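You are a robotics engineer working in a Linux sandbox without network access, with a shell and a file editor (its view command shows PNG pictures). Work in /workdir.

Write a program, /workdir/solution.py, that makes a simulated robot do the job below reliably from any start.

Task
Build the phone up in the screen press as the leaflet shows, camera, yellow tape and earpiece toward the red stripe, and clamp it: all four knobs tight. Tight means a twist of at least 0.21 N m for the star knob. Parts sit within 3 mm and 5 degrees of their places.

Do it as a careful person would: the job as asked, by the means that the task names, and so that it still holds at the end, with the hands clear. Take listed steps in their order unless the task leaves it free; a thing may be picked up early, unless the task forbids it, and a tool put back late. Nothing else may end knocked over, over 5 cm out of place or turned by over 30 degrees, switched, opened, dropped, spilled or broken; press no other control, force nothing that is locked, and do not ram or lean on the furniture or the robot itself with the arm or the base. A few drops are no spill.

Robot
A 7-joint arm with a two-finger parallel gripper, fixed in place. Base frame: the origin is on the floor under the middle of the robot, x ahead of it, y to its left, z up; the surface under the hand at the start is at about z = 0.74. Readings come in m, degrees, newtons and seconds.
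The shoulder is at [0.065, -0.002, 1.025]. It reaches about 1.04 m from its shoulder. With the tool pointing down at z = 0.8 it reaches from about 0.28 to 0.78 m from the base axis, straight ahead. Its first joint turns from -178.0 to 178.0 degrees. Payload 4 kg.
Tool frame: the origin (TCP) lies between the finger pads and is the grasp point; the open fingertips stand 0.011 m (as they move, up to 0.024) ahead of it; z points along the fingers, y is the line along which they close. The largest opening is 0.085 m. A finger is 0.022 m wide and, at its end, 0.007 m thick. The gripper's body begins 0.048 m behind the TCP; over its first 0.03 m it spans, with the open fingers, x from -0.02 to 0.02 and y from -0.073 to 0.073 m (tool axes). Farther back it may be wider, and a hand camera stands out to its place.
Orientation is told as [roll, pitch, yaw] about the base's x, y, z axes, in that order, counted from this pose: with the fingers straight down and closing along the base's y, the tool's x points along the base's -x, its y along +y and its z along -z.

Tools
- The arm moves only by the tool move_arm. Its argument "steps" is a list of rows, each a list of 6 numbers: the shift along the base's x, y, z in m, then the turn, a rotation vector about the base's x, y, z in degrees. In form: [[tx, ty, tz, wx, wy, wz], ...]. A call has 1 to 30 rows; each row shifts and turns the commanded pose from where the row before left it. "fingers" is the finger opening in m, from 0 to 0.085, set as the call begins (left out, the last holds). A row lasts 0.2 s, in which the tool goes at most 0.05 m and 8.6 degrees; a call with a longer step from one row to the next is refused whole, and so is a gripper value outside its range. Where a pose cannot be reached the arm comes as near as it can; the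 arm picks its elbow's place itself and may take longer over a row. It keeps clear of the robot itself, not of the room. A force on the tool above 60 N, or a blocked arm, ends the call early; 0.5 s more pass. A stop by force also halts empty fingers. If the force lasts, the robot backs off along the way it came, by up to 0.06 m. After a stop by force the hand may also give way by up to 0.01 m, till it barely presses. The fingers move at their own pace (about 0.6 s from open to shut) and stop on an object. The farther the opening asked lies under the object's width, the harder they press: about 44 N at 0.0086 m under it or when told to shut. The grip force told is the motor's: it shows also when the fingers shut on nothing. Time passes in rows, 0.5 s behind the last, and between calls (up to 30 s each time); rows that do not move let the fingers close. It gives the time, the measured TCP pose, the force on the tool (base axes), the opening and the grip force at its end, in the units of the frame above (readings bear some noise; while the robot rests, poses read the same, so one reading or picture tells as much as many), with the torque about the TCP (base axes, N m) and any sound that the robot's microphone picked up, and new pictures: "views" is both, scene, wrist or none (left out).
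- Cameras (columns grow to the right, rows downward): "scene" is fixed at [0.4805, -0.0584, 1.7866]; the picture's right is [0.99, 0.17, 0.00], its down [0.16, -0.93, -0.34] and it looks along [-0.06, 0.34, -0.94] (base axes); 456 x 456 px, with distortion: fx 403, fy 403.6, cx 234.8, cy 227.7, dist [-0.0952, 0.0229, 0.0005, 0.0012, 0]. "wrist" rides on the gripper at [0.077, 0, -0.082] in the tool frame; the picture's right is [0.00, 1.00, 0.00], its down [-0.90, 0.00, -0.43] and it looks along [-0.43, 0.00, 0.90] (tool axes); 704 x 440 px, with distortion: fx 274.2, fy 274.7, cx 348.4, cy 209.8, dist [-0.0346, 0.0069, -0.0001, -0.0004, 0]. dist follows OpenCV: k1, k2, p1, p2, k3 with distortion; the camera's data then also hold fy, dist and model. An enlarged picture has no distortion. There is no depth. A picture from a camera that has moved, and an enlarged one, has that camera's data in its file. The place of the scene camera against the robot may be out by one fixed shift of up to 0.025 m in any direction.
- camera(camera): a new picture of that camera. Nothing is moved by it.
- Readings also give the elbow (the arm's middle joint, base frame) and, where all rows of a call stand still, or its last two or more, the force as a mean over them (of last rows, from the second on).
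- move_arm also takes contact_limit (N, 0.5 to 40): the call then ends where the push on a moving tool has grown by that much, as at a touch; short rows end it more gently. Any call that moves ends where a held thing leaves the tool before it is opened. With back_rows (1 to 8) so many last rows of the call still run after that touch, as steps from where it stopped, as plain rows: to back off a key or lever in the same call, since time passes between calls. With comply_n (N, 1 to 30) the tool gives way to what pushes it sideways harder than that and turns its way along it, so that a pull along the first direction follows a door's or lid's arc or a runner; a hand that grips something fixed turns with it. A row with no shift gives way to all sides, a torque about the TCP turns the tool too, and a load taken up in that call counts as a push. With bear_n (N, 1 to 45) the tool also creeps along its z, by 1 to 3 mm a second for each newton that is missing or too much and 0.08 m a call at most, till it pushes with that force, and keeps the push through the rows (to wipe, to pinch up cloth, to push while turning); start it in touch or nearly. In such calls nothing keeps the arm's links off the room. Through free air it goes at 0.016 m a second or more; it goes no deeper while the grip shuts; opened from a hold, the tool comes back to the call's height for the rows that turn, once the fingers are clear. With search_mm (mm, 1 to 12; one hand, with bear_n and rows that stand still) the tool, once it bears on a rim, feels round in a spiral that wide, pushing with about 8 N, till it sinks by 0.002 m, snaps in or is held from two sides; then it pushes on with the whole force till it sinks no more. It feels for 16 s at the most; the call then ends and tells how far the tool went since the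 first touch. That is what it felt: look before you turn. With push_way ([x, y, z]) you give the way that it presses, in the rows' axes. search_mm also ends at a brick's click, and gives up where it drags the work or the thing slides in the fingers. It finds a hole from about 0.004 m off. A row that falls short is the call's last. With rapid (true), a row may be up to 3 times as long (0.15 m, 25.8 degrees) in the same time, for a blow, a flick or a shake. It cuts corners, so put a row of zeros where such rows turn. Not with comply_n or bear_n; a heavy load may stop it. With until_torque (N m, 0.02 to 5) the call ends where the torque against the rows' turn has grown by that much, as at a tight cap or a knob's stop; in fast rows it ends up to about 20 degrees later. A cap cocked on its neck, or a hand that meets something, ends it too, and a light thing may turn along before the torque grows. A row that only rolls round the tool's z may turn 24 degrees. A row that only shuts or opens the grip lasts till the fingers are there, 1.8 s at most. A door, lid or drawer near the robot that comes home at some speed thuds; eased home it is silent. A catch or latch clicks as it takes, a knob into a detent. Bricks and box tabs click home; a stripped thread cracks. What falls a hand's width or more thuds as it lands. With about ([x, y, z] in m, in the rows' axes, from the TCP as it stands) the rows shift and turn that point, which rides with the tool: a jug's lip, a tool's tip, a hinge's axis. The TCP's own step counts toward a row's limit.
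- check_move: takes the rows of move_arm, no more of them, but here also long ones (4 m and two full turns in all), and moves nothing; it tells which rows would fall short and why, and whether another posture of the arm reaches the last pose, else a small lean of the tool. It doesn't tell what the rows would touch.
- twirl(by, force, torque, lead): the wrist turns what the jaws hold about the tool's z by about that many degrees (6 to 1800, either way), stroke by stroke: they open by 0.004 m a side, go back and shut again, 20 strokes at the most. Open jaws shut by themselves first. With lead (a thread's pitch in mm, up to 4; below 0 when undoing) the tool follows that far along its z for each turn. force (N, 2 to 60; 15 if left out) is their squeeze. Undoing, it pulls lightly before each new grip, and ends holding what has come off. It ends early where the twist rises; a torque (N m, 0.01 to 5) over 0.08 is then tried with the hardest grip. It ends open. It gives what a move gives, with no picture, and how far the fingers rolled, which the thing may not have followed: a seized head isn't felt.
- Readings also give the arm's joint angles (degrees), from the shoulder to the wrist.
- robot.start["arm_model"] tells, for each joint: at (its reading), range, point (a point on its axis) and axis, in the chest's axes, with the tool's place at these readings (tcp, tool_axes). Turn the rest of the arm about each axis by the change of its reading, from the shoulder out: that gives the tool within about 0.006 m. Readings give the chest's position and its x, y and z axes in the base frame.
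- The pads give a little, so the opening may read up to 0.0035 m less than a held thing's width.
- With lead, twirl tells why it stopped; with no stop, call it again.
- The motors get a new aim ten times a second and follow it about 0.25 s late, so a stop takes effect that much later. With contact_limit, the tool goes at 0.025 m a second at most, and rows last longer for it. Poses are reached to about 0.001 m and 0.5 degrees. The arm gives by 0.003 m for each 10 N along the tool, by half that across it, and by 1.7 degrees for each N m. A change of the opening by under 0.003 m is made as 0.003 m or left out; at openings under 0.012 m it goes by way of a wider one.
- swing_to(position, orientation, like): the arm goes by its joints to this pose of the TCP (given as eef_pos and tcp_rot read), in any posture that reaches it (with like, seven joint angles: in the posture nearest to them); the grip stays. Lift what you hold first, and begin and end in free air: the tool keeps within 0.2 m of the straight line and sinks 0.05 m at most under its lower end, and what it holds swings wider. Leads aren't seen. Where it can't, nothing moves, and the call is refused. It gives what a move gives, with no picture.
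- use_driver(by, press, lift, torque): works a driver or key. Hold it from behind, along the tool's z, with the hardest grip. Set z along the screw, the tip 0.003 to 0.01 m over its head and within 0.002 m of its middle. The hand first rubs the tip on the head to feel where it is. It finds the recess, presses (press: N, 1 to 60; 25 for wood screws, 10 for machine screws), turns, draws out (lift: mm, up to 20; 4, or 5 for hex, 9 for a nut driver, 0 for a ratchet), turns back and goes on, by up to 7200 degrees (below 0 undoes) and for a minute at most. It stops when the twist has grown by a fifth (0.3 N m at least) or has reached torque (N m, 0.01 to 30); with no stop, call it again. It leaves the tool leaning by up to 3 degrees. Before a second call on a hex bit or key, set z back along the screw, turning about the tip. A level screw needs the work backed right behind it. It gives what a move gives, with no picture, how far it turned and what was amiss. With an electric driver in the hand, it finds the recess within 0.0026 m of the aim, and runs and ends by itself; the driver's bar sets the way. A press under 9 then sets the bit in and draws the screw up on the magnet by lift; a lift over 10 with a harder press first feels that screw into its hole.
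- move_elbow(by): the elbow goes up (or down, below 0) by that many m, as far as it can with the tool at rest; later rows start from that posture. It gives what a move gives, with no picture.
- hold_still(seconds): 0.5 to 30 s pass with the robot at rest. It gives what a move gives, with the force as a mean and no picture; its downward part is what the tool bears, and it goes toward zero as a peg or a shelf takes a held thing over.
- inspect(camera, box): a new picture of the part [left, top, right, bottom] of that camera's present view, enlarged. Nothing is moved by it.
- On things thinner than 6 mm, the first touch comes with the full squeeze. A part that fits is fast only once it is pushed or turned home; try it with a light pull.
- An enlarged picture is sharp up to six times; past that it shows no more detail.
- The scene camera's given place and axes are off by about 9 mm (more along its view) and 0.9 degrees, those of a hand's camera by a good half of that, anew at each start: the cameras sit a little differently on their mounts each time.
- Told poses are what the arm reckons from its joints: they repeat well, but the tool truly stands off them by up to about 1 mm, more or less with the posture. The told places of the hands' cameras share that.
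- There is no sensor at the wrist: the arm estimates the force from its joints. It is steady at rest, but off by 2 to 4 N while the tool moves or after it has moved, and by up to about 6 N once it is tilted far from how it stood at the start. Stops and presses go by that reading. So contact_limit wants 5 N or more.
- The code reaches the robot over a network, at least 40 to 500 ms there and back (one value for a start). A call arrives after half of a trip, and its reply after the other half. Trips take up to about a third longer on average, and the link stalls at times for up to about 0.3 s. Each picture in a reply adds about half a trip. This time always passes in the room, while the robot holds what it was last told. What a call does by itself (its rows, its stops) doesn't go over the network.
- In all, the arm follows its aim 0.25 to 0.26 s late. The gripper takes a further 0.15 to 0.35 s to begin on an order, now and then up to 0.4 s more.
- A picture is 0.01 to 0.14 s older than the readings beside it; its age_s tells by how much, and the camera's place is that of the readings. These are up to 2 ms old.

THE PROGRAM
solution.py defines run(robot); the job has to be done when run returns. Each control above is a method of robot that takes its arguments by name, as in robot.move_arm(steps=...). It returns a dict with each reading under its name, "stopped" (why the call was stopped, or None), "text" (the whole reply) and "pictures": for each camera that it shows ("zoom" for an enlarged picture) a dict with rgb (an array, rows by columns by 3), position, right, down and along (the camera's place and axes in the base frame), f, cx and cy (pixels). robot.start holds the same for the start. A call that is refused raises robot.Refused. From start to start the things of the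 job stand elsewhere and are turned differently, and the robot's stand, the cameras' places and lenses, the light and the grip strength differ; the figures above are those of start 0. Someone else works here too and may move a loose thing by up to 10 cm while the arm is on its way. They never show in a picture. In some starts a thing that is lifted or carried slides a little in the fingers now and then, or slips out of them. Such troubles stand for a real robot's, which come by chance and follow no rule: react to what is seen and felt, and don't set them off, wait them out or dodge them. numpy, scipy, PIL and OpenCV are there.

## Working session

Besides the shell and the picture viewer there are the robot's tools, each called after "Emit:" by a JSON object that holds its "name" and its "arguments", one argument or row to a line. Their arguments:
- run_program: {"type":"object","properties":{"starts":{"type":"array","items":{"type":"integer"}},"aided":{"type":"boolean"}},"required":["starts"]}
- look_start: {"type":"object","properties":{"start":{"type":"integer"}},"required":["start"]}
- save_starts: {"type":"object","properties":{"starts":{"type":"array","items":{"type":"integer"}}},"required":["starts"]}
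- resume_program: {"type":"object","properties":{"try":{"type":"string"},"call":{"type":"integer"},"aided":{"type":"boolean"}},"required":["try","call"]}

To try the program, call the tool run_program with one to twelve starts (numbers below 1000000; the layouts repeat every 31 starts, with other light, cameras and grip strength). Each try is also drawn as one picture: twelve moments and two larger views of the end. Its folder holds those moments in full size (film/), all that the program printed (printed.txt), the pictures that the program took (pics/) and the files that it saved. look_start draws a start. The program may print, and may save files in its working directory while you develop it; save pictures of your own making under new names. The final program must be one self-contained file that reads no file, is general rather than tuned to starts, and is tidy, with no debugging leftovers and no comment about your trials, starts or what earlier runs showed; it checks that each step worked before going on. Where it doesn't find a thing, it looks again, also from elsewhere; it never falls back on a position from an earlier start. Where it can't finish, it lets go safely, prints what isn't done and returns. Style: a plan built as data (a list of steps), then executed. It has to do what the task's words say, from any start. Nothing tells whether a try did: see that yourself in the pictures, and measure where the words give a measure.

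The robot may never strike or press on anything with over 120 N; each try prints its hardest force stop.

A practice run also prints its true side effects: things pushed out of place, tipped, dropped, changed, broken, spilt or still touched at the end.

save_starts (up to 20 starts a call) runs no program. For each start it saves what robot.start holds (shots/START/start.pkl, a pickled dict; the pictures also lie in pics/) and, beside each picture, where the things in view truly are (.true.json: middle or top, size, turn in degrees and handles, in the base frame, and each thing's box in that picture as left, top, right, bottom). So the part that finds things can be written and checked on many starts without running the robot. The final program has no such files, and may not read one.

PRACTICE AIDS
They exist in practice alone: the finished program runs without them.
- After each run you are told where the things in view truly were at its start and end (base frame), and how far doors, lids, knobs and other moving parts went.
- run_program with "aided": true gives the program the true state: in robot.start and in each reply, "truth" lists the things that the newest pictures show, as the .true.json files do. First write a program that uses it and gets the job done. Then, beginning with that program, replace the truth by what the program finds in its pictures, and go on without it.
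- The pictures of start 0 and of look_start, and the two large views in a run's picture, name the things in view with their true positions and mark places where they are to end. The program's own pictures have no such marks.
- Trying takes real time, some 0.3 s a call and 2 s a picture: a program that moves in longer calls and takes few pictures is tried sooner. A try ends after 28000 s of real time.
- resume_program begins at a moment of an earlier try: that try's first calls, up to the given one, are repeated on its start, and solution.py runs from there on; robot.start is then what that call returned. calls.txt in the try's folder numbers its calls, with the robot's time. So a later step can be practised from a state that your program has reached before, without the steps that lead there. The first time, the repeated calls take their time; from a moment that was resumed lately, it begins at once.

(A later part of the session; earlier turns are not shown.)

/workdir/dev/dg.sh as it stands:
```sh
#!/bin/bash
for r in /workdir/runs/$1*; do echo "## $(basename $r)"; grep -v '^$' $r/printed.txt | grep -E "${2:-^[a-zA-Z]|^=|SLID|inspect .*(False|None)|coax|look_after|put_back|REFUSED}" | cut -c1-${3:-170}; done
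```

Emit:
{"name": "resume_program", "arguments": {
  "try": "034_start4",
  "call": 375
}}

```text
start 4: the program ran to its end; ended at 1368 s after 433 calls; force stops 0; side effects: none; picture: runs/035_start4/film.png
truly, at the start (base frame, m): gold phone housing middle [0.196, 0.417, 0.76], turned -54.0 degrees; blue logic board middle [0.133, 0.553, 0.758], turned -54.0 degrees; flat phone battery middle [0.221, 0.619, 0.758], turned -54.0 degrees; new phone screen middle [0.268, 0.471, 0.758], turned -54.0 degrees; orange pressure pad middle [0.341, 0.524, 0.76], turned -54.0 degrees; blue corner stop middle [0.353, 0.267, 0.75], turned 173.0 degrees; blue corner stop middle [0.587, 0.325, 0.751], turned -176.0 degrees; blue corner stop middle [0.394, 0.101, 0.746], turned -19.0 degrees; blue corner stop middle [0.762, -0.041, 0.746], turned 114.0 degrees; clamp bar middle [0.601, 0.234, 0.761], turned -47.0 degrees; clamp bar middle [0.639, 0.193, 0.761], turned -47.0 degrees; yellow spacer middle [0.848, 0.211, 0.745], turned 152.0 degrees; yellow spacer middle [0.5, 0.009, 0.745], turned -166.0 degrees; yellow spacer middle [0.716, -0.133, 0.745], turned -108.0 degrees; yellow spacer middle [0.704, 0.273, 0.749], turned -42.0 degrees; star knob middle [0.354, 0.219, 0.75], turned -50.0 degrees
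truly, at the end (base frame, m): gold phone housing middle [0.196, 0.417, 0.76], turned -54.0 degrees; flat phone battery middle [0.221, 0.619, 0.758], turned -54.0 degrees; new phone screen middle [0.268, 0.471, 0.758], turned -54.0 degrees; orange pressure pad middle [0.341, 0.524, 0.76], turned -54.0 degrees; blue corner stop middle [0.502, 0.302, 0.76], turned -47.0 degrees; blue corner stop middle [0.462, 0.262, 0.76], turned -135.0 degrees; blue corner stop middle [0.415, 0.388, 0.76], turned 44.0 degrees; blue corner stop middle [0.376, 0.349, 0.76], turned 134.0 degrees; clamp bar middle [0.601, 0.234, 0.761], turned -47.0 degrees; clamp bar middle [0.639, 0.193, 0.761], turned -47.0 degrees; yellow spacer middle [0.848, 0.211, 0.745], turned 152.0 degrees; yellow spacer middle [0.5, 0.009, 0.745], turned -166.0 degrees; yellow spacer middle [0.716, -0.133, 0.745], turned -108.0 degrees; yellow spacer middle [0.704, 0.273, 0.749], turned -42.0 degrees; star knob middle [0.354, 0.219, 0.75], turned -50.0 degrees; star knob middle [0.847, 0.007, 0.75], turned -22.0 degrees
```

```bash
cd /workdir; dev/dg.sh 035 '.' 170 | grep -vE 'sight|settle|regard|lower'
```

```text
## 035_start4
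 examine_small #384 p2 STOP True [576.1  85.3 758.2] yaw 171.8 tilt 42.7
 choose #384 p2 w30+12 18>28 down [586.3  77.8 763.9] yaw 124.5 tilt 26.7
move True way [19.8 19.8  0. ]
   #389 move_arm {'contact_limit': 5} -> stopped in row 10: the force on the tool changed by as much as was asked; the commanded pose now lies on the row's line, as far a
   #390 move_arm {'bear_n': 6} -> None [591.6 102.  794.8] F [-0.1, 1.2, 5.9] M [0.48, 0.21, -0.13] op 0.0  
 look_after #396 p3 
 dislodge #396 p3 
 examine_small #403 p6 STOP True [585.1 105.2 755.3] yaw 169.1 tilt 90.0
 choose #403 p6 w21+12 45>41 down [584.8  75.4 764.5] yaw 99.5 tilt 26.7
 pick #417 p8 op 20.8 grip 43
   REFUSED swing_to it found no way there; nothing moved
 let_go #425 [280.1 -75.8   5.1] yaw 144.4 tilt 26.5 F [ 0.3 -0.4  1.5]
 examine_small #434 p10 STOP False [580.3  80.1 765. ] yaw 0.0 tilt 0.0
 examine_small #441 p13 STOP True [601.4  79.6 755.3] yaw 110.9 tilt 90.0
 choose #441 p13 w23+12 50>41 down [573.7  82.  767.5] yaw -47.2 tilt 52.8
 pick #455 p15 op 22.8 grip 36
   REFUSED swing_to it found no way there; nothing moved
 let_go #463 [268.  -79.    8.5] yaw -2.6 tilt 52.7 F [ 0.3 -1.   2. ]
 examine_small #472 p17 STOP False [580.6  79.7 766.9] yaw 0.0 tilt 0.0
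 examine_small #479 p20 STOP True [600.3  78.4 762. ] yaw -166.9 tilt 90.0
 choose #479 p20 w30+6 20>24 down [ 25.9 640.  753.4] yaw 126.0 tilt 46.1
 pick #493 p22 op 29.2 grip 44
 let_go #500 [-514.2  -67.5   -6. ] yaw 170.7 tilt 46.1 F [ 2.3 -1.2 -0.5]
 examine_small #513 p26 STOP True [ 23.8 640.6 750.2] yaw 128.7 tilt 42.7
 choose #513 p26 w30+12 23>20 seat
 pick #527 p28 op 29.2 grip 43
   #529 swing_to {} -> the held thing left the tool; the commanded pose is now the measured one [ 58.8 633.2 833. ] F [1.3, 0.5, -0.5] M [-0.05, 0.14, -0.07] op 19.2  
 let_go #529 [-477.2  -28.7   53. ] yaw -168.2 tilt 38.6 F [ 1.3  0.5 -0.5]
 look_after #537 p29 
corner stops: the part slipped out of the fingers; trying again
 examine_small #544 p32 STOP True [212.7 672.4 762.7] yaw 9.9 tilt 180.0
 choose #544 p32 w21+12 25>41 down [ 23.5 644.4 755.9] yaw -87.8 tilt 114.5
 pick #558 p34 op 20.8 grip 36
 let_go #565 [-519.2  -65.8   -3.7] yaw -43.2 tilt 114.6 F [ 0.3 -1.3 -0.1]
 examine_small #579 p38 STOP True [ 24.8 645.4 747.2] yaw -81.9 tilt 90.0
 choose #579 p38 w21+12 45>41 down [ 25.  644.3 756.5] yaw -175.6 tilt 26.7
   REFUSED swing_to it found no way there; nothing moved
   REFUSED swing_to it found no way there; nothing moved
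 pick #596 p40 op 20.8 grip 43
   REFUSED swing_to it found no way there; nothing moved
   REFUSED swing_to it found no way there; nothing moved
 let_go #605 [-517.7  -65.    -3.1] yaw -131.0 tilt 26.7 F [0.3 1.3 0.1]
 examine_small #614 p42 STOP False [ 20.3 639.7 756.8] yaw 0.0 tilt 0.0
 examine_small #621 p45 STOP True [ 25.2 659.2 747.2] yaw -156.2 tilt 90.0
 choose #621 p45 w21+12 0>3 down [ 22.  644.5 748.3] yaw -86.4 tilt 93.4
 pick #634 p47 op 20.8 grip 37
 let_go #639 [-520.7  -67.   -11. ] yaw -41.6 tilt 93.4 F [1.1 1.  1.1]
 examine_small #651 p51 STOP True [ 23.  644.6 747.2] yaw -86.0 tilt 90.0
 choose #651 p51 w21+12 45>41 down [ 25.  644.3 756.5] yaw -175.6 tilt 26.7
   REFUSED swing_to it found no way there; nothing moved
   REFUSED swing_to it found no way there; nothing moved
 pick #668 p53 op 20.8 grip 43
   REFUSED swing_to it found no way there; nothing moved
   REFUSED swing_to it found no way there; nothing moved
 let_go #677 [-518.4  -65.5   -3. ] yaw -131.0 tilt 26.7 F [1.1 1.  0.5]
 examine_small #686 p55 STOP False [ 19.5 639.8 756.9] yaw 0.0 tilt 0.0
 examine_small #693 p58 STOP True [ 23.9 659.6 747.2] yaw -159.7 tilt 90.0
 choose #693 p58 w21+12 0>3 down [ 22.  644.5 748.3] yaw -86.4 tilt 93.4
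 pick #706 p60 op 21.2 grip 43
 let_go #711 [-520.5  -67.3  -11.3] yaw -41.8 tilt 93.2 F [ 2.1 -0.3  0.8]
 examine_small #723 p64 STOP True [ 22.6 644.7 747.2] yaw -86.4 tilt 90.0
 choose #723 p64 w21+12 45>41 down [ 25.  644.3 756.5] yaw -175.6 tilt 26.7
   REFUSED swing_to it found no way there; nothing moved
   REFUSED swing_to it found no way there; nothing moved
 pick #740 p66 op 21.2 grip 36
   REFUSED swing_to it found no way there; nothing moved
   REFUSED swing_to it found no way there; nothing moved
 let_go #749 [-517.9  -64.9   -3.5] yaw -131.0 tilt 26.9 F [ 0.5 -0.3 -0.1]
 examine_small #762 p70 STOP True [ 25.  635.4 750.2] yaw 156.1 tilt 42.7
 choose #762 p70 w30+12 23>20 seat
 pick #776 p72 op 29.2 grip 43
 let_go #796 [-65.9 -32.3   0.2] yaw -0.2 tilt 0.1 F [ 0.4 -0.9  5.2]
 measure #809 p81 0.80 high 0.5 [-0.21  0.22  0.3 ] [ 0.5  0.7 -0.1]
 inspect #809 p81 True
DONE
```

```bash
cd /workdir; wc -l src/*.py; ls dev runs | head -150
```

```text
    34 src/00_head.py
   142 src/10_geometry.py
   304 src/20_vision.py
    92 src/25_chart.py
   117 src/30_models.py
   100 src/40_hand.py
   164 src/45_recognise.py
   187 src/50_arm.py
    80 src/55_grips.py
    71 src/58_plan.py
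   230 src/60_bench.py
   153 src/65_move.py
   114 src/70_find.py
   140 src/75_choose.py
   410 src/80_work.py
    10 src/90_run.py
  2348 total
dev:
_sol.py
_state.py
b1.py
b2.py
base.py
build.sh
bundle.py
c1.py
c2.py
dg.sh
e1.py
e2.py
e3.py
e4.py
e5.py
e6.py
e7.py
ed.py
grip1.py
grip2.py
h1.py
h2.py
leaf1.png
leaf2.png
leaf3.png
m.png
m1.png
m2.png
meas1.py
meas2.py
meas3.py
meas4.py
meas5.py
meas6.py
mkres.py
mont.py
mount0.pkl
o1.py
o2.py
o3.py
o4.py
o5.py
o6.py
o7.py
o8.py
o9.py
off.py
p1.py
p2.py
r1.py
r2.py
r3.py
r4.py
r5.py
r6.py
r7.py
r8.py
rd.py
rec.py
scenes_a.png
scenes_b.png
scenes_c.png
t1.py
t10.py
t2.py
t3.py
t4.py
t5.py
t6.py
t7.py
t8.py
t9.py
v1.py
v2.py
v3.py
viz.py
wr_a.png

runs:
002_start1
003_start0
004_start0
005_start0
006_start0
007_start0
008_start13
009_start13
010_start0
010_start11
010_start3
010_start5
011_start0
011_start13
012_start0
012_start13
013_start11
013_start16
013_start2
013_start3
013_start5
013_start7
014_start0
015_start0
016_start13
016_start3
017_start13
018_start1
018_start13
019_start1
020_start1
021_start1
022_start1
022_start13
022_start2
023_start2
024_start2
025_start2
026_start2
027_start0
027_start1
027_start2
027_start4
028_start2
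029_start2
030_start2
030_start4
030_start5
030_start6
030_start8
030_start9
031_start2
031_start5
031_start6
031_start8
031_start9
032_start5
033_start5
034_start0
034_start1
034_start13
034_start3
034_start4
034_start7
035_start4
```

```bash
cd /workdir; cat src/00_head.py src/10_geometry.py src/20_vision.py
```

```text
"""Build the phone up in the screen press and clamp it.

The job is a list of steps (PLAN). Every step finds its part with the hand camera, fits a
model of it to the pictures, grips it, measures how it sits in the fingers, sets it in and
looks at the result. Lengths are in metres and angles in degrees; shapes are given in mm.
"""
from collections import Counter
from dataclasses import dataclass, field, replace
from functools import lru_cache
from itertools import product

import cv2
import numpy as np
from scipy.optimize import least_squares
from scipy.spatial import ConvexHull
from scipy.spatial.transform import Rotation

MM = 0.001
X, Y, Z = np.eye(3)
TABLE_LEVEL, REACH = 0.74, 0.98


class Trouble(Exception):
    """A step did not work out."""


class Slip(Trouble):
    """The part has left the fingers."""


class Lost(Trouble):
    """A part is not found anywhere."""


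# ---------------------------------------------------------------- geometry

def unit(v):
    v = np.asarray(v, float)
    return v / np.maximum(np.linalg.norm(v, axis=-1, keepdims=True), 1e-12)


def turn(axis, degrees):
    return cv2.Rodrigues(unit(axis) * np.radians(degrees))[0]


def rotvec(R):
    return Rotation.from_matrix(R).as_rotvec()


def pose(R=np.eye(3), p=(0, 0, 0)):
    T = np.eye(4)
    T[:3, :3], T[:3, 3] = R, p
    return T


def flat(x, y, z=0.0, yaw=0.0):
    return pose(turn(Z, yaw), (x, y, z))


def inv(T):
    return pose(T[:3, :3].T, -T[:3, :3].T @ T[:3, 3])


def apply(T, points):
    return np.asarray(points, float) @ T[:3, :3].T + T[:3, 3]


def shifted(T, by):
    return pose(T[:3, :3], T[:3, 3] + by)


def nudged(T, d):
    """T after a shift d[:3] and a turn d[3:] (radians) about its own origin, in outer axes."""
    return pose(cv2.Rodrigues(np.array(d[3:], float))[0] @ T[:3, :3], T[:3, 3] + d[:3])


def difference(A, B):
    """The d for which nudged(B, d) is A."""
    return np.r_[A[:3, 3] - B[:3, 3], rotvec(A[:3, :3] @ B[:3, :3].T)]


def apart(A, B):
    d = difference(A, B)
    return np.linalg.norm(d[:3]), np.degrees(np.linalg.norm(d[3:]))


def gap(a, b):
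    """The distance between two points as seen from above."""
    return np.hypot(a[0] - b[0], a[1] - b[1])


def angle(a, b):
    return np.degrees(np.arccos(np.clip(unit(a) @ unit(b), -1, 1)))


def heading(v):
    return np.degrees(np.arctan2(v[1], v[0]))


def aligning(a, b):
    """The least turn that brings direction a to direction b."""
    axis = np.cross(a, b)
    if np.linalg.norm(axis) < 1e-9:
        axis = np.cross(a, X if abs(unit(a)[0]) < 0.9 else Y)
    return turn(axis, angle(a, b))


def levelled(T):
    return pose(aligning(T[:3, 2], Z) @ T[:3, :3], T[:3, 3])


def rect(x0, x1, y0, y1, z):
    return np.array([[x0, y0, z], [x1, y0, z], [x1, y1, z], [x0, y1, z]], float) * MM


def circle(x, y, radius, z, n=32):
    a = np.arange(n) * 2 * np.pi / n
    return np.c_[x + radius * np.cos(a), y + radius * np.sin(a), np.full(n, z)] * MM


def rounded(half_x, half_y, radius, z):
    a = np.radians(np.linspace(0, 90, 5))
    corners = [(1, 1), (-1, 1), (-1, -1), (1, -1)]
    return np.vstack([np.c_[sx * (half_x - radius) + radius * np.cos(a + k * np.pi / 2),
                            sy * (half_y - radius) + radius * np.sin(a + k * np.pi / 2),
                            np.full(5, z)] for k, (sx, sy) in enumerate(corners)]) * MM


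class Solid:
    """A convex body, given by rings of corner points; `tint` is the channel it stands out in."""

    def __init__(self, *rings, tint=None):
        self.points, self.tint = np.vstack(rings), tint
        self.planes = np.unique(ConvexHull(self.points).equations.round(7), axis=0)

    def hides(self, eye, points, margin=-0.12 * MM):
        """Which points lie behind the body or in it, as seen from the eye."""
        start = self.planes[:, :3] @ eye + self.planes[:, 3] - margin
        slope = (points - eye) @ self.planes[:, :3].T
        slope[np.abs(slope) < 1e-12] = 1e-12
        t = -start / slope
        enter = np.where(slope < 0, t, 0).max(1)
        leave = np.where(slope > 0, t, 1).min(1)
        return np.maximum(enter, 0) < np.minimum(leave, 1)


def block(x0, x1, y0, y1, z0, z1, tint=None):
    return Solid(rect(x0, x1, y0, y1, z0), rect(x0, x1, y0, y1, z1), tint=tint)


def cylinder(x, y, radius, z0, z1, tint=None, n=32):
    return Solid(circle(x, y, radius, z0, n), circle(x, y, radius, z1, n), tint=tint)


@dataclass
class Mark:
    """A flat patch, counter-clockwise about its face's normal, that stands out in a channel."""
    ring: np.ndarray
    tint: str
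    sides: tuple = None


@dataclass(eq=False)
class Shape:
    """A thing's model. `pattern` lists the patches of paint that it shows from above."""
    solids: list
    marks: list = field(default_factory=list)
    pitch: float = 1.5 * MM
    pattern: list = None

    def __post_init__(self):
        self.points = np.vstack([s.points for s in self.solids])
        self.middle = (self.points.min(0) + self.points.max(0)) / 2
        self.radius = np.linalg.norm(self.points - self.middle, axis=1).max()


# ---------------------------------------------------------------- pictures

def _ratio(a, b):
    return (a - b) / (a + b + 16)


CHANNELS = {
    'light': lambda r, g, b: np.log(r + g + b + 40) / 3,
    'dark': lambda r, g, b: -np.log(r + g + b + 40) / 3,
    'blue': lambda r, g, b: _ratio(b, 0.75 * g + 0.25 * r),
    'yellow': lambda r, g, b: _ratio(np.minimum(g, 1.2 * r), b),
    'red': lambda r, g, b: _ratio(r, g),
    'warm': lambda r, g, b: _ratio(r, b),
    'grey': lambda r, g, b: -np.hypot(r - 1.06 * g, b - 0.96 * g) / (r + g + 16),
}


class View:
    """A picture with its camera. `mount` corrects the told camera pose, in the camera's axes."""

    def __init__(self, picture, mount=np.eye(4), hand=()):
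        self.rgb = picture['rgb']
        self.size = np.array(self.rgb.shape[1::-1])
        axes = np.column_stack([picture['right'], picture['down'], picture['along']])
        self.told = pose(Rotation.from_matrix(axes).as_matrix(), picture['position'])
        self.T = self.told @ mount
        self.f = np.array([picture['f'], picture.get('fy', picture['f'])])
        self.c = np.array([picture['cx'], picture['cy']])
        self.dist = np.array(picture.get('dist', np.zeros(5)), float)
        self.hand = list(hand)
        self._cache = {}

    @property
    def eye(self):
        return self.T[:3, 3]

    def project(self, points):
        d = (np.asarray(points, float) - self.eye) @ self.T[:3, :3]
        depth = np.maximum(d[..., 2], 1e-4)
        x, y = d[..., 0] / depth, d[..., 1] / depth
        if self.dist.any():
            k1, k2, p1, p2, k3 = self.dist
            r2 = np.minimum(x * x + y * y, 3.0)
            gain = 1 + r2 * (k1 + r2 * (k2 + r2 * k3))
            x, y = (x * gain + 2 * p1 * x * y + p2 * (r2 + 2 * x * x),
                    y * gain + 2 * p2 * x * y + p1 * (r2 + 2 * y * y))
        return np.stack([x, y], -1) * self.f + self.c

    def rays(self, pixels):
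        pixels = (np.asarray(pixels, float).reshape(-1, 1, 2) - self.c) / self.f
        xy = cv2.undistortPoints(pixels, np.eye(3), self.dist)[:, 0]
        return unit(np.c_[xy, np.ones(len(xy))] @ self.T[:3, :3].T)

    def on_level(self, pixels, z):
        rays = self.rays(pixels)
        return self.eye + rays * (z - self.eye[2]) / np.minimum(rays[:, 2:], -1e-3)

    def scale(self, point):
        """Pixels per metre at a point."""
        return self.f[0] / max((point - self.eye) @ self.T[:3, 2], 0.01)

    def shows(self, pixels, border=0):
        return ((pixels >= border) & (pixels <= self.size - 1 - border)).all(-1)

    def smooth(self, blur):
        if ('rgb', blur) not in self._cache:
            self._cache['rgb', blur] = cv2.GaussianBlur(self.rgb.astype(np.float32), (0, 0), blur)
        return self._cache['rgb', blur]

    def channel(self, tint, blur=0.8):
        if (tint, blur) not in self._cache:
            rgb = self.smooth(blur)
            if tint == 'any':
                colour = [CHANNELS[c](*cv2.split(rgb)) for c in ('light', 'red', 'warm')]
                self._cache[tint, blur] = np.dstack(colour)
            else:
                self._cache[tint, blur] = CHANNELS[tint](*cv2.split(rgb))
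        return self._cache[tint, blur]

    def sample(self, image, pixels):
        pixels = pixels.astype(np.float32)
        return cv2.remap(image, pixels[..., 0], pixels[..., 1], cv2.INTER_LINEAR,
                         borderMode=cv2.BORDER_REPLICATE)

    def cover(self, placed, grow=0):
        """The mask of the pixels that placed solids, [(solid, pose), ...], cover."""
        mask = np.zeros(self.rgb.shape[:2], np.uint8)
        for solid, T in placed:
            pixels = np.clip(self.project(apply(T, solid.points)), -5000, 5000)
            cv2.fillConvexPoly(mask, cv2.convexHull(np.int32(np.round(pixels * 8))), 1, shift=3)
        if grow:
            mask = cv2.dilate(mask, np.ones((2 * grow + 1,) * 2, np.uint8))
        return mask > 0


def placed(shape, T):
    return [(solid, T) for solid in shape.solids]


def along_ring(ring, pitch, sides=None):
    """Evenly spread points on a closed ring, and the ring's direction at each."""
    steps = np.roll(ring, -1, 0) - ring
    ends = np.cumsum(np.linalg.norm(steps, axis=1))
    count = max(16, int(ends[-1] / pitch))
    at = (np.arange(count) + 0.5) * ends[-1] / count
    side = np.searchsorted(ends, at)
    if sides is not None:
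        at, side = at[np.isin(side, sides)], side[np.isin(side, sides)]
    way = unit(steps[side])
    return ring[side] + steps[side] - way * (ends[side] - at)[:, None], way


def edges_in_view(shape, T, view, others=()):
    """Visible points on a shape's edges: (points, pixels, outward normals, channels)."""
    eye = apply(inv(T), view.eye)
    points, ways, tints = [], [], []
    for solid in shape.solids:
        if solid.tint:
            pixels = view.project(apply(T, solid.points)).astype(np.float32)
            ring = solid.points[cv2.convexHull(pixels, clockwise=True, returnPoints=False)[:, 0]]
            if len(ring) < 3:
                continue
            p, way = along_ring(ring, shape.pitch)
            outside = p + unit(np.cross(way, eye - p)) * 0.4 * MM
            free = np.ones(len(p), bool)
            for other in shape.solids:
                if other is not solid:
                    reach = 2.0 if other.tint == solid.tint else 1.0
                    free &= ~other.hides(eye, eye + (outside - eye) * reach, 0)
            points.append(p[free]), ways.append(way[free]), tints.append([solid.tint] * free.sum())
    for mark in shape.marks:
        normal = unit(np.cross(mark.ring, np.roll(mark.ring, -1, 0)).sum(0))
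        if normal @ unit(eye - mark.ring.mean(0)) > 0.15:
            p, way = along_ring(mark.ring, shape.pitch, mark.sides)
            free = ~np.any([solid.hides(eye, p) for solid in shape.solids], 0)
            points.append(p[free]), ways.append(way[free]), tints.append([mark.tint] * free.sum())
    if not points:
        return np.zeros((0, 3)), np.zeros((0, 2)), np.zeros((0, 2)), np.zeros(0, str)
    points, ways, tints = np.vstack(points), np.vstack(ways), np.array(sum(tints, []), str)
    world = apply(T, points)
    pixels = view.project(world)
    tangent = view.project(apply(T, points + ways * 0.1 * MM)) - pixels
    keep = view.shows(pixels, 4)
    for solid, where in list(others) + view.hand:
        back = inv(where)
        keep &= ~solid.hides(apply(back, view.eye), apply(back, world), 0.4 * MM)
    normals = unit(np.c_[-tangent[:, 1], tangent[:, 0]])
    return points[keep], pixels[keep], normals[keep], tints[keep]


def find_edges(view, pixels, normals, tints, reach):
    """For each point, the offset (pixels) to the edge along its normal and the edge's contrast."""
    step = max(0.5, reach / 14)
    blur = next((b for b in (0.7, 1.4, 2.8) if b >= step), 5.6)
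    span = max(1, int(round(1.3 * blur / step)))
    half = int(np.ceil(reach / step)) + 1
    offsets = np.arange(-half - span, half + span + 1) * step
    sideways = np.c_[normals[:, 1], -normals[:, 0]] * 1.5 * blur
    line = pixels[:, None] + normals[:, None] * offsets[:, None]
    drop = np.zeros((len(pixels), 2 * half + 1))
    for tint in set(tints):
        some = tints == tint
        image = view.channel(tint.lstrip('-'), blur)
        profile = sum(view.sample(image, line[some] + k * sideways[some, None]) for k in (-1, 0, 1)) / 3
        change = profile[:, :-2 * span] - profile[:, 2 * span:]
        sign = -1 if tint.startswith('-') else 1
        drop[some] = np.linalg.norm(change, axis=2) if tint == 'any' else sign * change
    offsets = offsets[span + 1:-span - 1]
    before, here, after = drop[:, :-2], drop[:, 1:-1], drop[:, 2:]
    peaks = np.where((here >= before) & (here > after), np.maximum(here, 0), 0)
    best = (np.sqrt(peaks) * np.exp(-0.5 * (offsets / reach) ** 2)).argmax(1)
    a, b, c = (v[np.arange(len(best)), best] for v in (before, here, after))
    fine = np.clip(0.5 * (a - c) / np.minimum(a - 2 * b + c, -1e-9), -0.5, 0.5)
    return offsets[best] + fine * step, peaks[np.arange(len(best)), best]


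@dataclass
class Matches:
    """Edge points of a shape, each with the line in a picture that it was found on."""
    view: View
    points: np.ndarray
    normals: np.ndarray
    lines: np.ndarray
    weights: np.ndarray
    scale: float

    def errors(self, T):
        pixels = self.view.project(apply(T, self.points))
        return ((pixels * self.normals).sum(1) - self.lines) / self.scale


def match(shape, T, view, reach, others=()):
    points, pixels, normals, tints = edges_in_view(shape, T, view, others)
    scale = view.scale(apply(T, shape.middle))
    offsets, contrast = np.zeros((2, len(points)))
    if len(points):
        offsets, contrast = find_edges(view, pixels, normals, tints, max(reach * scale, 2.0))
    weights = np.clip((contrast - 0.012) / 0.04, 0, 1)
    return Matches(view, points, normals, (pixels * normals).sum(1) + offsets, weights, scale)


@dataclass
class Fit:
    """A pose, and the share of the edges that bear it out: of all, and of those across the worst direction."""
    T: np.ndarray
    score: float
    worst: float = 0.0


def best_of(fits):
    return max(fits, key=lambda result: result.score)


def belief(T, shift, spin, axes=np.eye(3)):
    """A prior: pose T, within so many mm along and so many degrees about each of the axes."""
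    stiff = np.zeros((6, 6))
    stiff[:3, :3] = (axes / (np.array(shift) * MM)).T
    stiff[3:, 3:] = (axes / np.radians(spin)).T
    return T, stiff


def spinning(prior):
    """The same prior, but open to any turn about the pose's own z."""
    T, stiff = prior
    axis = np.r_[0, 0, 0, T[:3, 2]]
    return T, stiff - 0.99 * np.outer(stiff @ axis, axis)


def fit(shape, T, views, reaches=(4, 2, 1, 0.5), prior=None, others=(), slack=0.0):
    """Refine a pose until the shape's edges lie on those in the pictures.

    `reaches` tell how far (mm) edges are looked for, `slack` how far (mm) a camera may stand off.
    """
    centre, stiff = prior or belief(T, (30, 30, 30), (60, 60, 60))
    offsets = np.zeros((len(views), 3))
    known = np.diag(np.r_[np.zeros(6), np.full(offsets.size, (max(slack, 1e-3) * MM) ** -2.0)])
    known[:6, :6] = stiff.T @ stiff
    for reach in np.array(reaches) * MM:
        found = [match(shape, shifted(T, by), view, reach, others) for view, by in zip(views, offsets)]
        weights = np.concatenate([m.weights for m in found])
        source = np.concatenate([np.full(len(m.points), k) for k, m in enumerate(found)])
        pixel = np.array([1 / m.scale for m in found])[source]
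        if weights.sum() < 6:
            return Fit(T, 0.0)

        def errors(T):
            return np.concatenate([m.errors(shifted(T, by)) for m, by in zip(found, offsets)])

        for tolerance in (0.6, 0.35, 0.2, 0.2):
            e = errors(T)
            J = np.column_stack([(errors(nudged(T, d)) - e) / 1e-5 for d in np.eye(6) * 1e-5])
            J = np.hstack([J] + [J[:, :3] * (source == k)[:, None] for k in range(len(views))])
            width = np.maximum(reach * tolerance, 0.6 * pixel)
            w = weights / (1 + (e / width) ** 2) ** 2 / (0.25 * MM + pixel + 0.3 * reach) ** 2
            now = np.r_[difference(T, centre), offsets.ravel()]
            d = -np.linalg.solve(J.T @ (J * w[:, None]) + known, J.T @ (w * e) + known @ now)
            T, offsets = nudged(T, d[:6]), offsets + d[6:].reshape(-1, 3)
    good = (np.abs(errors(T)) < 0.12 * MM + 0.7 * pixel) & (weights > 0.15)
    across, spare = J[:, :3], 3 * np.eye(3)
    shares = np.linalg.solve(across.T @ across + spare, across[good].T @ across[good] + spare * good.mean())
    return Fit(T, good.mean(), np.linalg.eigvals(shares).real.min())


def slide(shape, T, views, spread, others=(), axes=(X, Y)):
    """Shift a pose by up to `spread` mm along two axes, to where its edges meet the most contrast."""
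    step = max(0.8, spread / 12) * MM
    ticks = np.arange(-spread * MM, spread * MM + step / 2, step)
    shifts = np.array(list(product(ticks, ticks))) @ np.array(axes)
    total, count = np.zeros(len(shifts)), 0
    for view in views:
        points, pixels, normals, tints = edges_in_view(shape, T, view, others)
        span = 0.6 * step * view.scale(apply(T, shape.middle))
        blur = next((b for b in (0.7, 1.4, 2.8) if b >= 0.6 * span), 5.6)
        for tint in set(tints):
            some = np.flatnonzero(tints == tint)[::2]
            line = view.project(apply(T, points[some]) + shifts[:, None])
            image = view.channel(tint.lstrip('-'), blur)
            change = view.sample(image, line - normals[some] * span) - view.sample(image, line + normals[some] * span)
            change = np.linalg.norm(change, axis=2) if tint == 'any' else -change if tint[0] == '-' else change
            total += np.sqrt(np.clip((change - 0.008) / 0.06, 0, 1)).sum(1)
            count += len(some)
    return Fit(shifted(T, shifts[total.argmax()]), total.max() / max(count, 1))


def locate(shape, T, views, spread, prior, others=(), yaws=(0,), axes=(X, Y)):
    """Fit a shape that lies within `spread` mm of a pose."""
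    first = best_of(slide(shape, T @ flat(0, 0, 0, yaw), views, spread, others, axes) for yaw in yaws)
    reaches = [reach for reach in (3, 1.5) if reach < spread / 3] + [1.2, 0.7, 0.4]
    return fit(shape, first.T, views, reaches, prior, others, 0.4 if len(views) > 1 else 0)


def hunt(shape, guesses, views, spread, others):
    """Fits of a flat shape that lies near one of many poses, at any tilt: first to one picture, then to all."""
    starts = []
    for result in sorted((slide(shape, T, views[:1], spread, others) for T in guesses), key=lambda f: -f.score):
        if len(starts) < 8 and all(np.greater(apart(result.T, T), (7 * MM, 5)).any() for T in starts):
            starts.append(result.T)
    for T in starts:
        T = fit(shape, T, views[:1], (4, 3, 2, 1), belief(T, (10, 10, 5), (12, 12, 8)), others).T
        ray = unit(views[0].eye - T[:3, 3])
        T = slide(shape, T, views[1:], 15, others, (ray, 0.1 * np.cross(ray, X))).T
        yield fit(shape, T, views, (4, 2.5, 1.5, 1, 0.5), belief(T, (5, 5, 5), (12, 12, 5)), others, 0.4)
```

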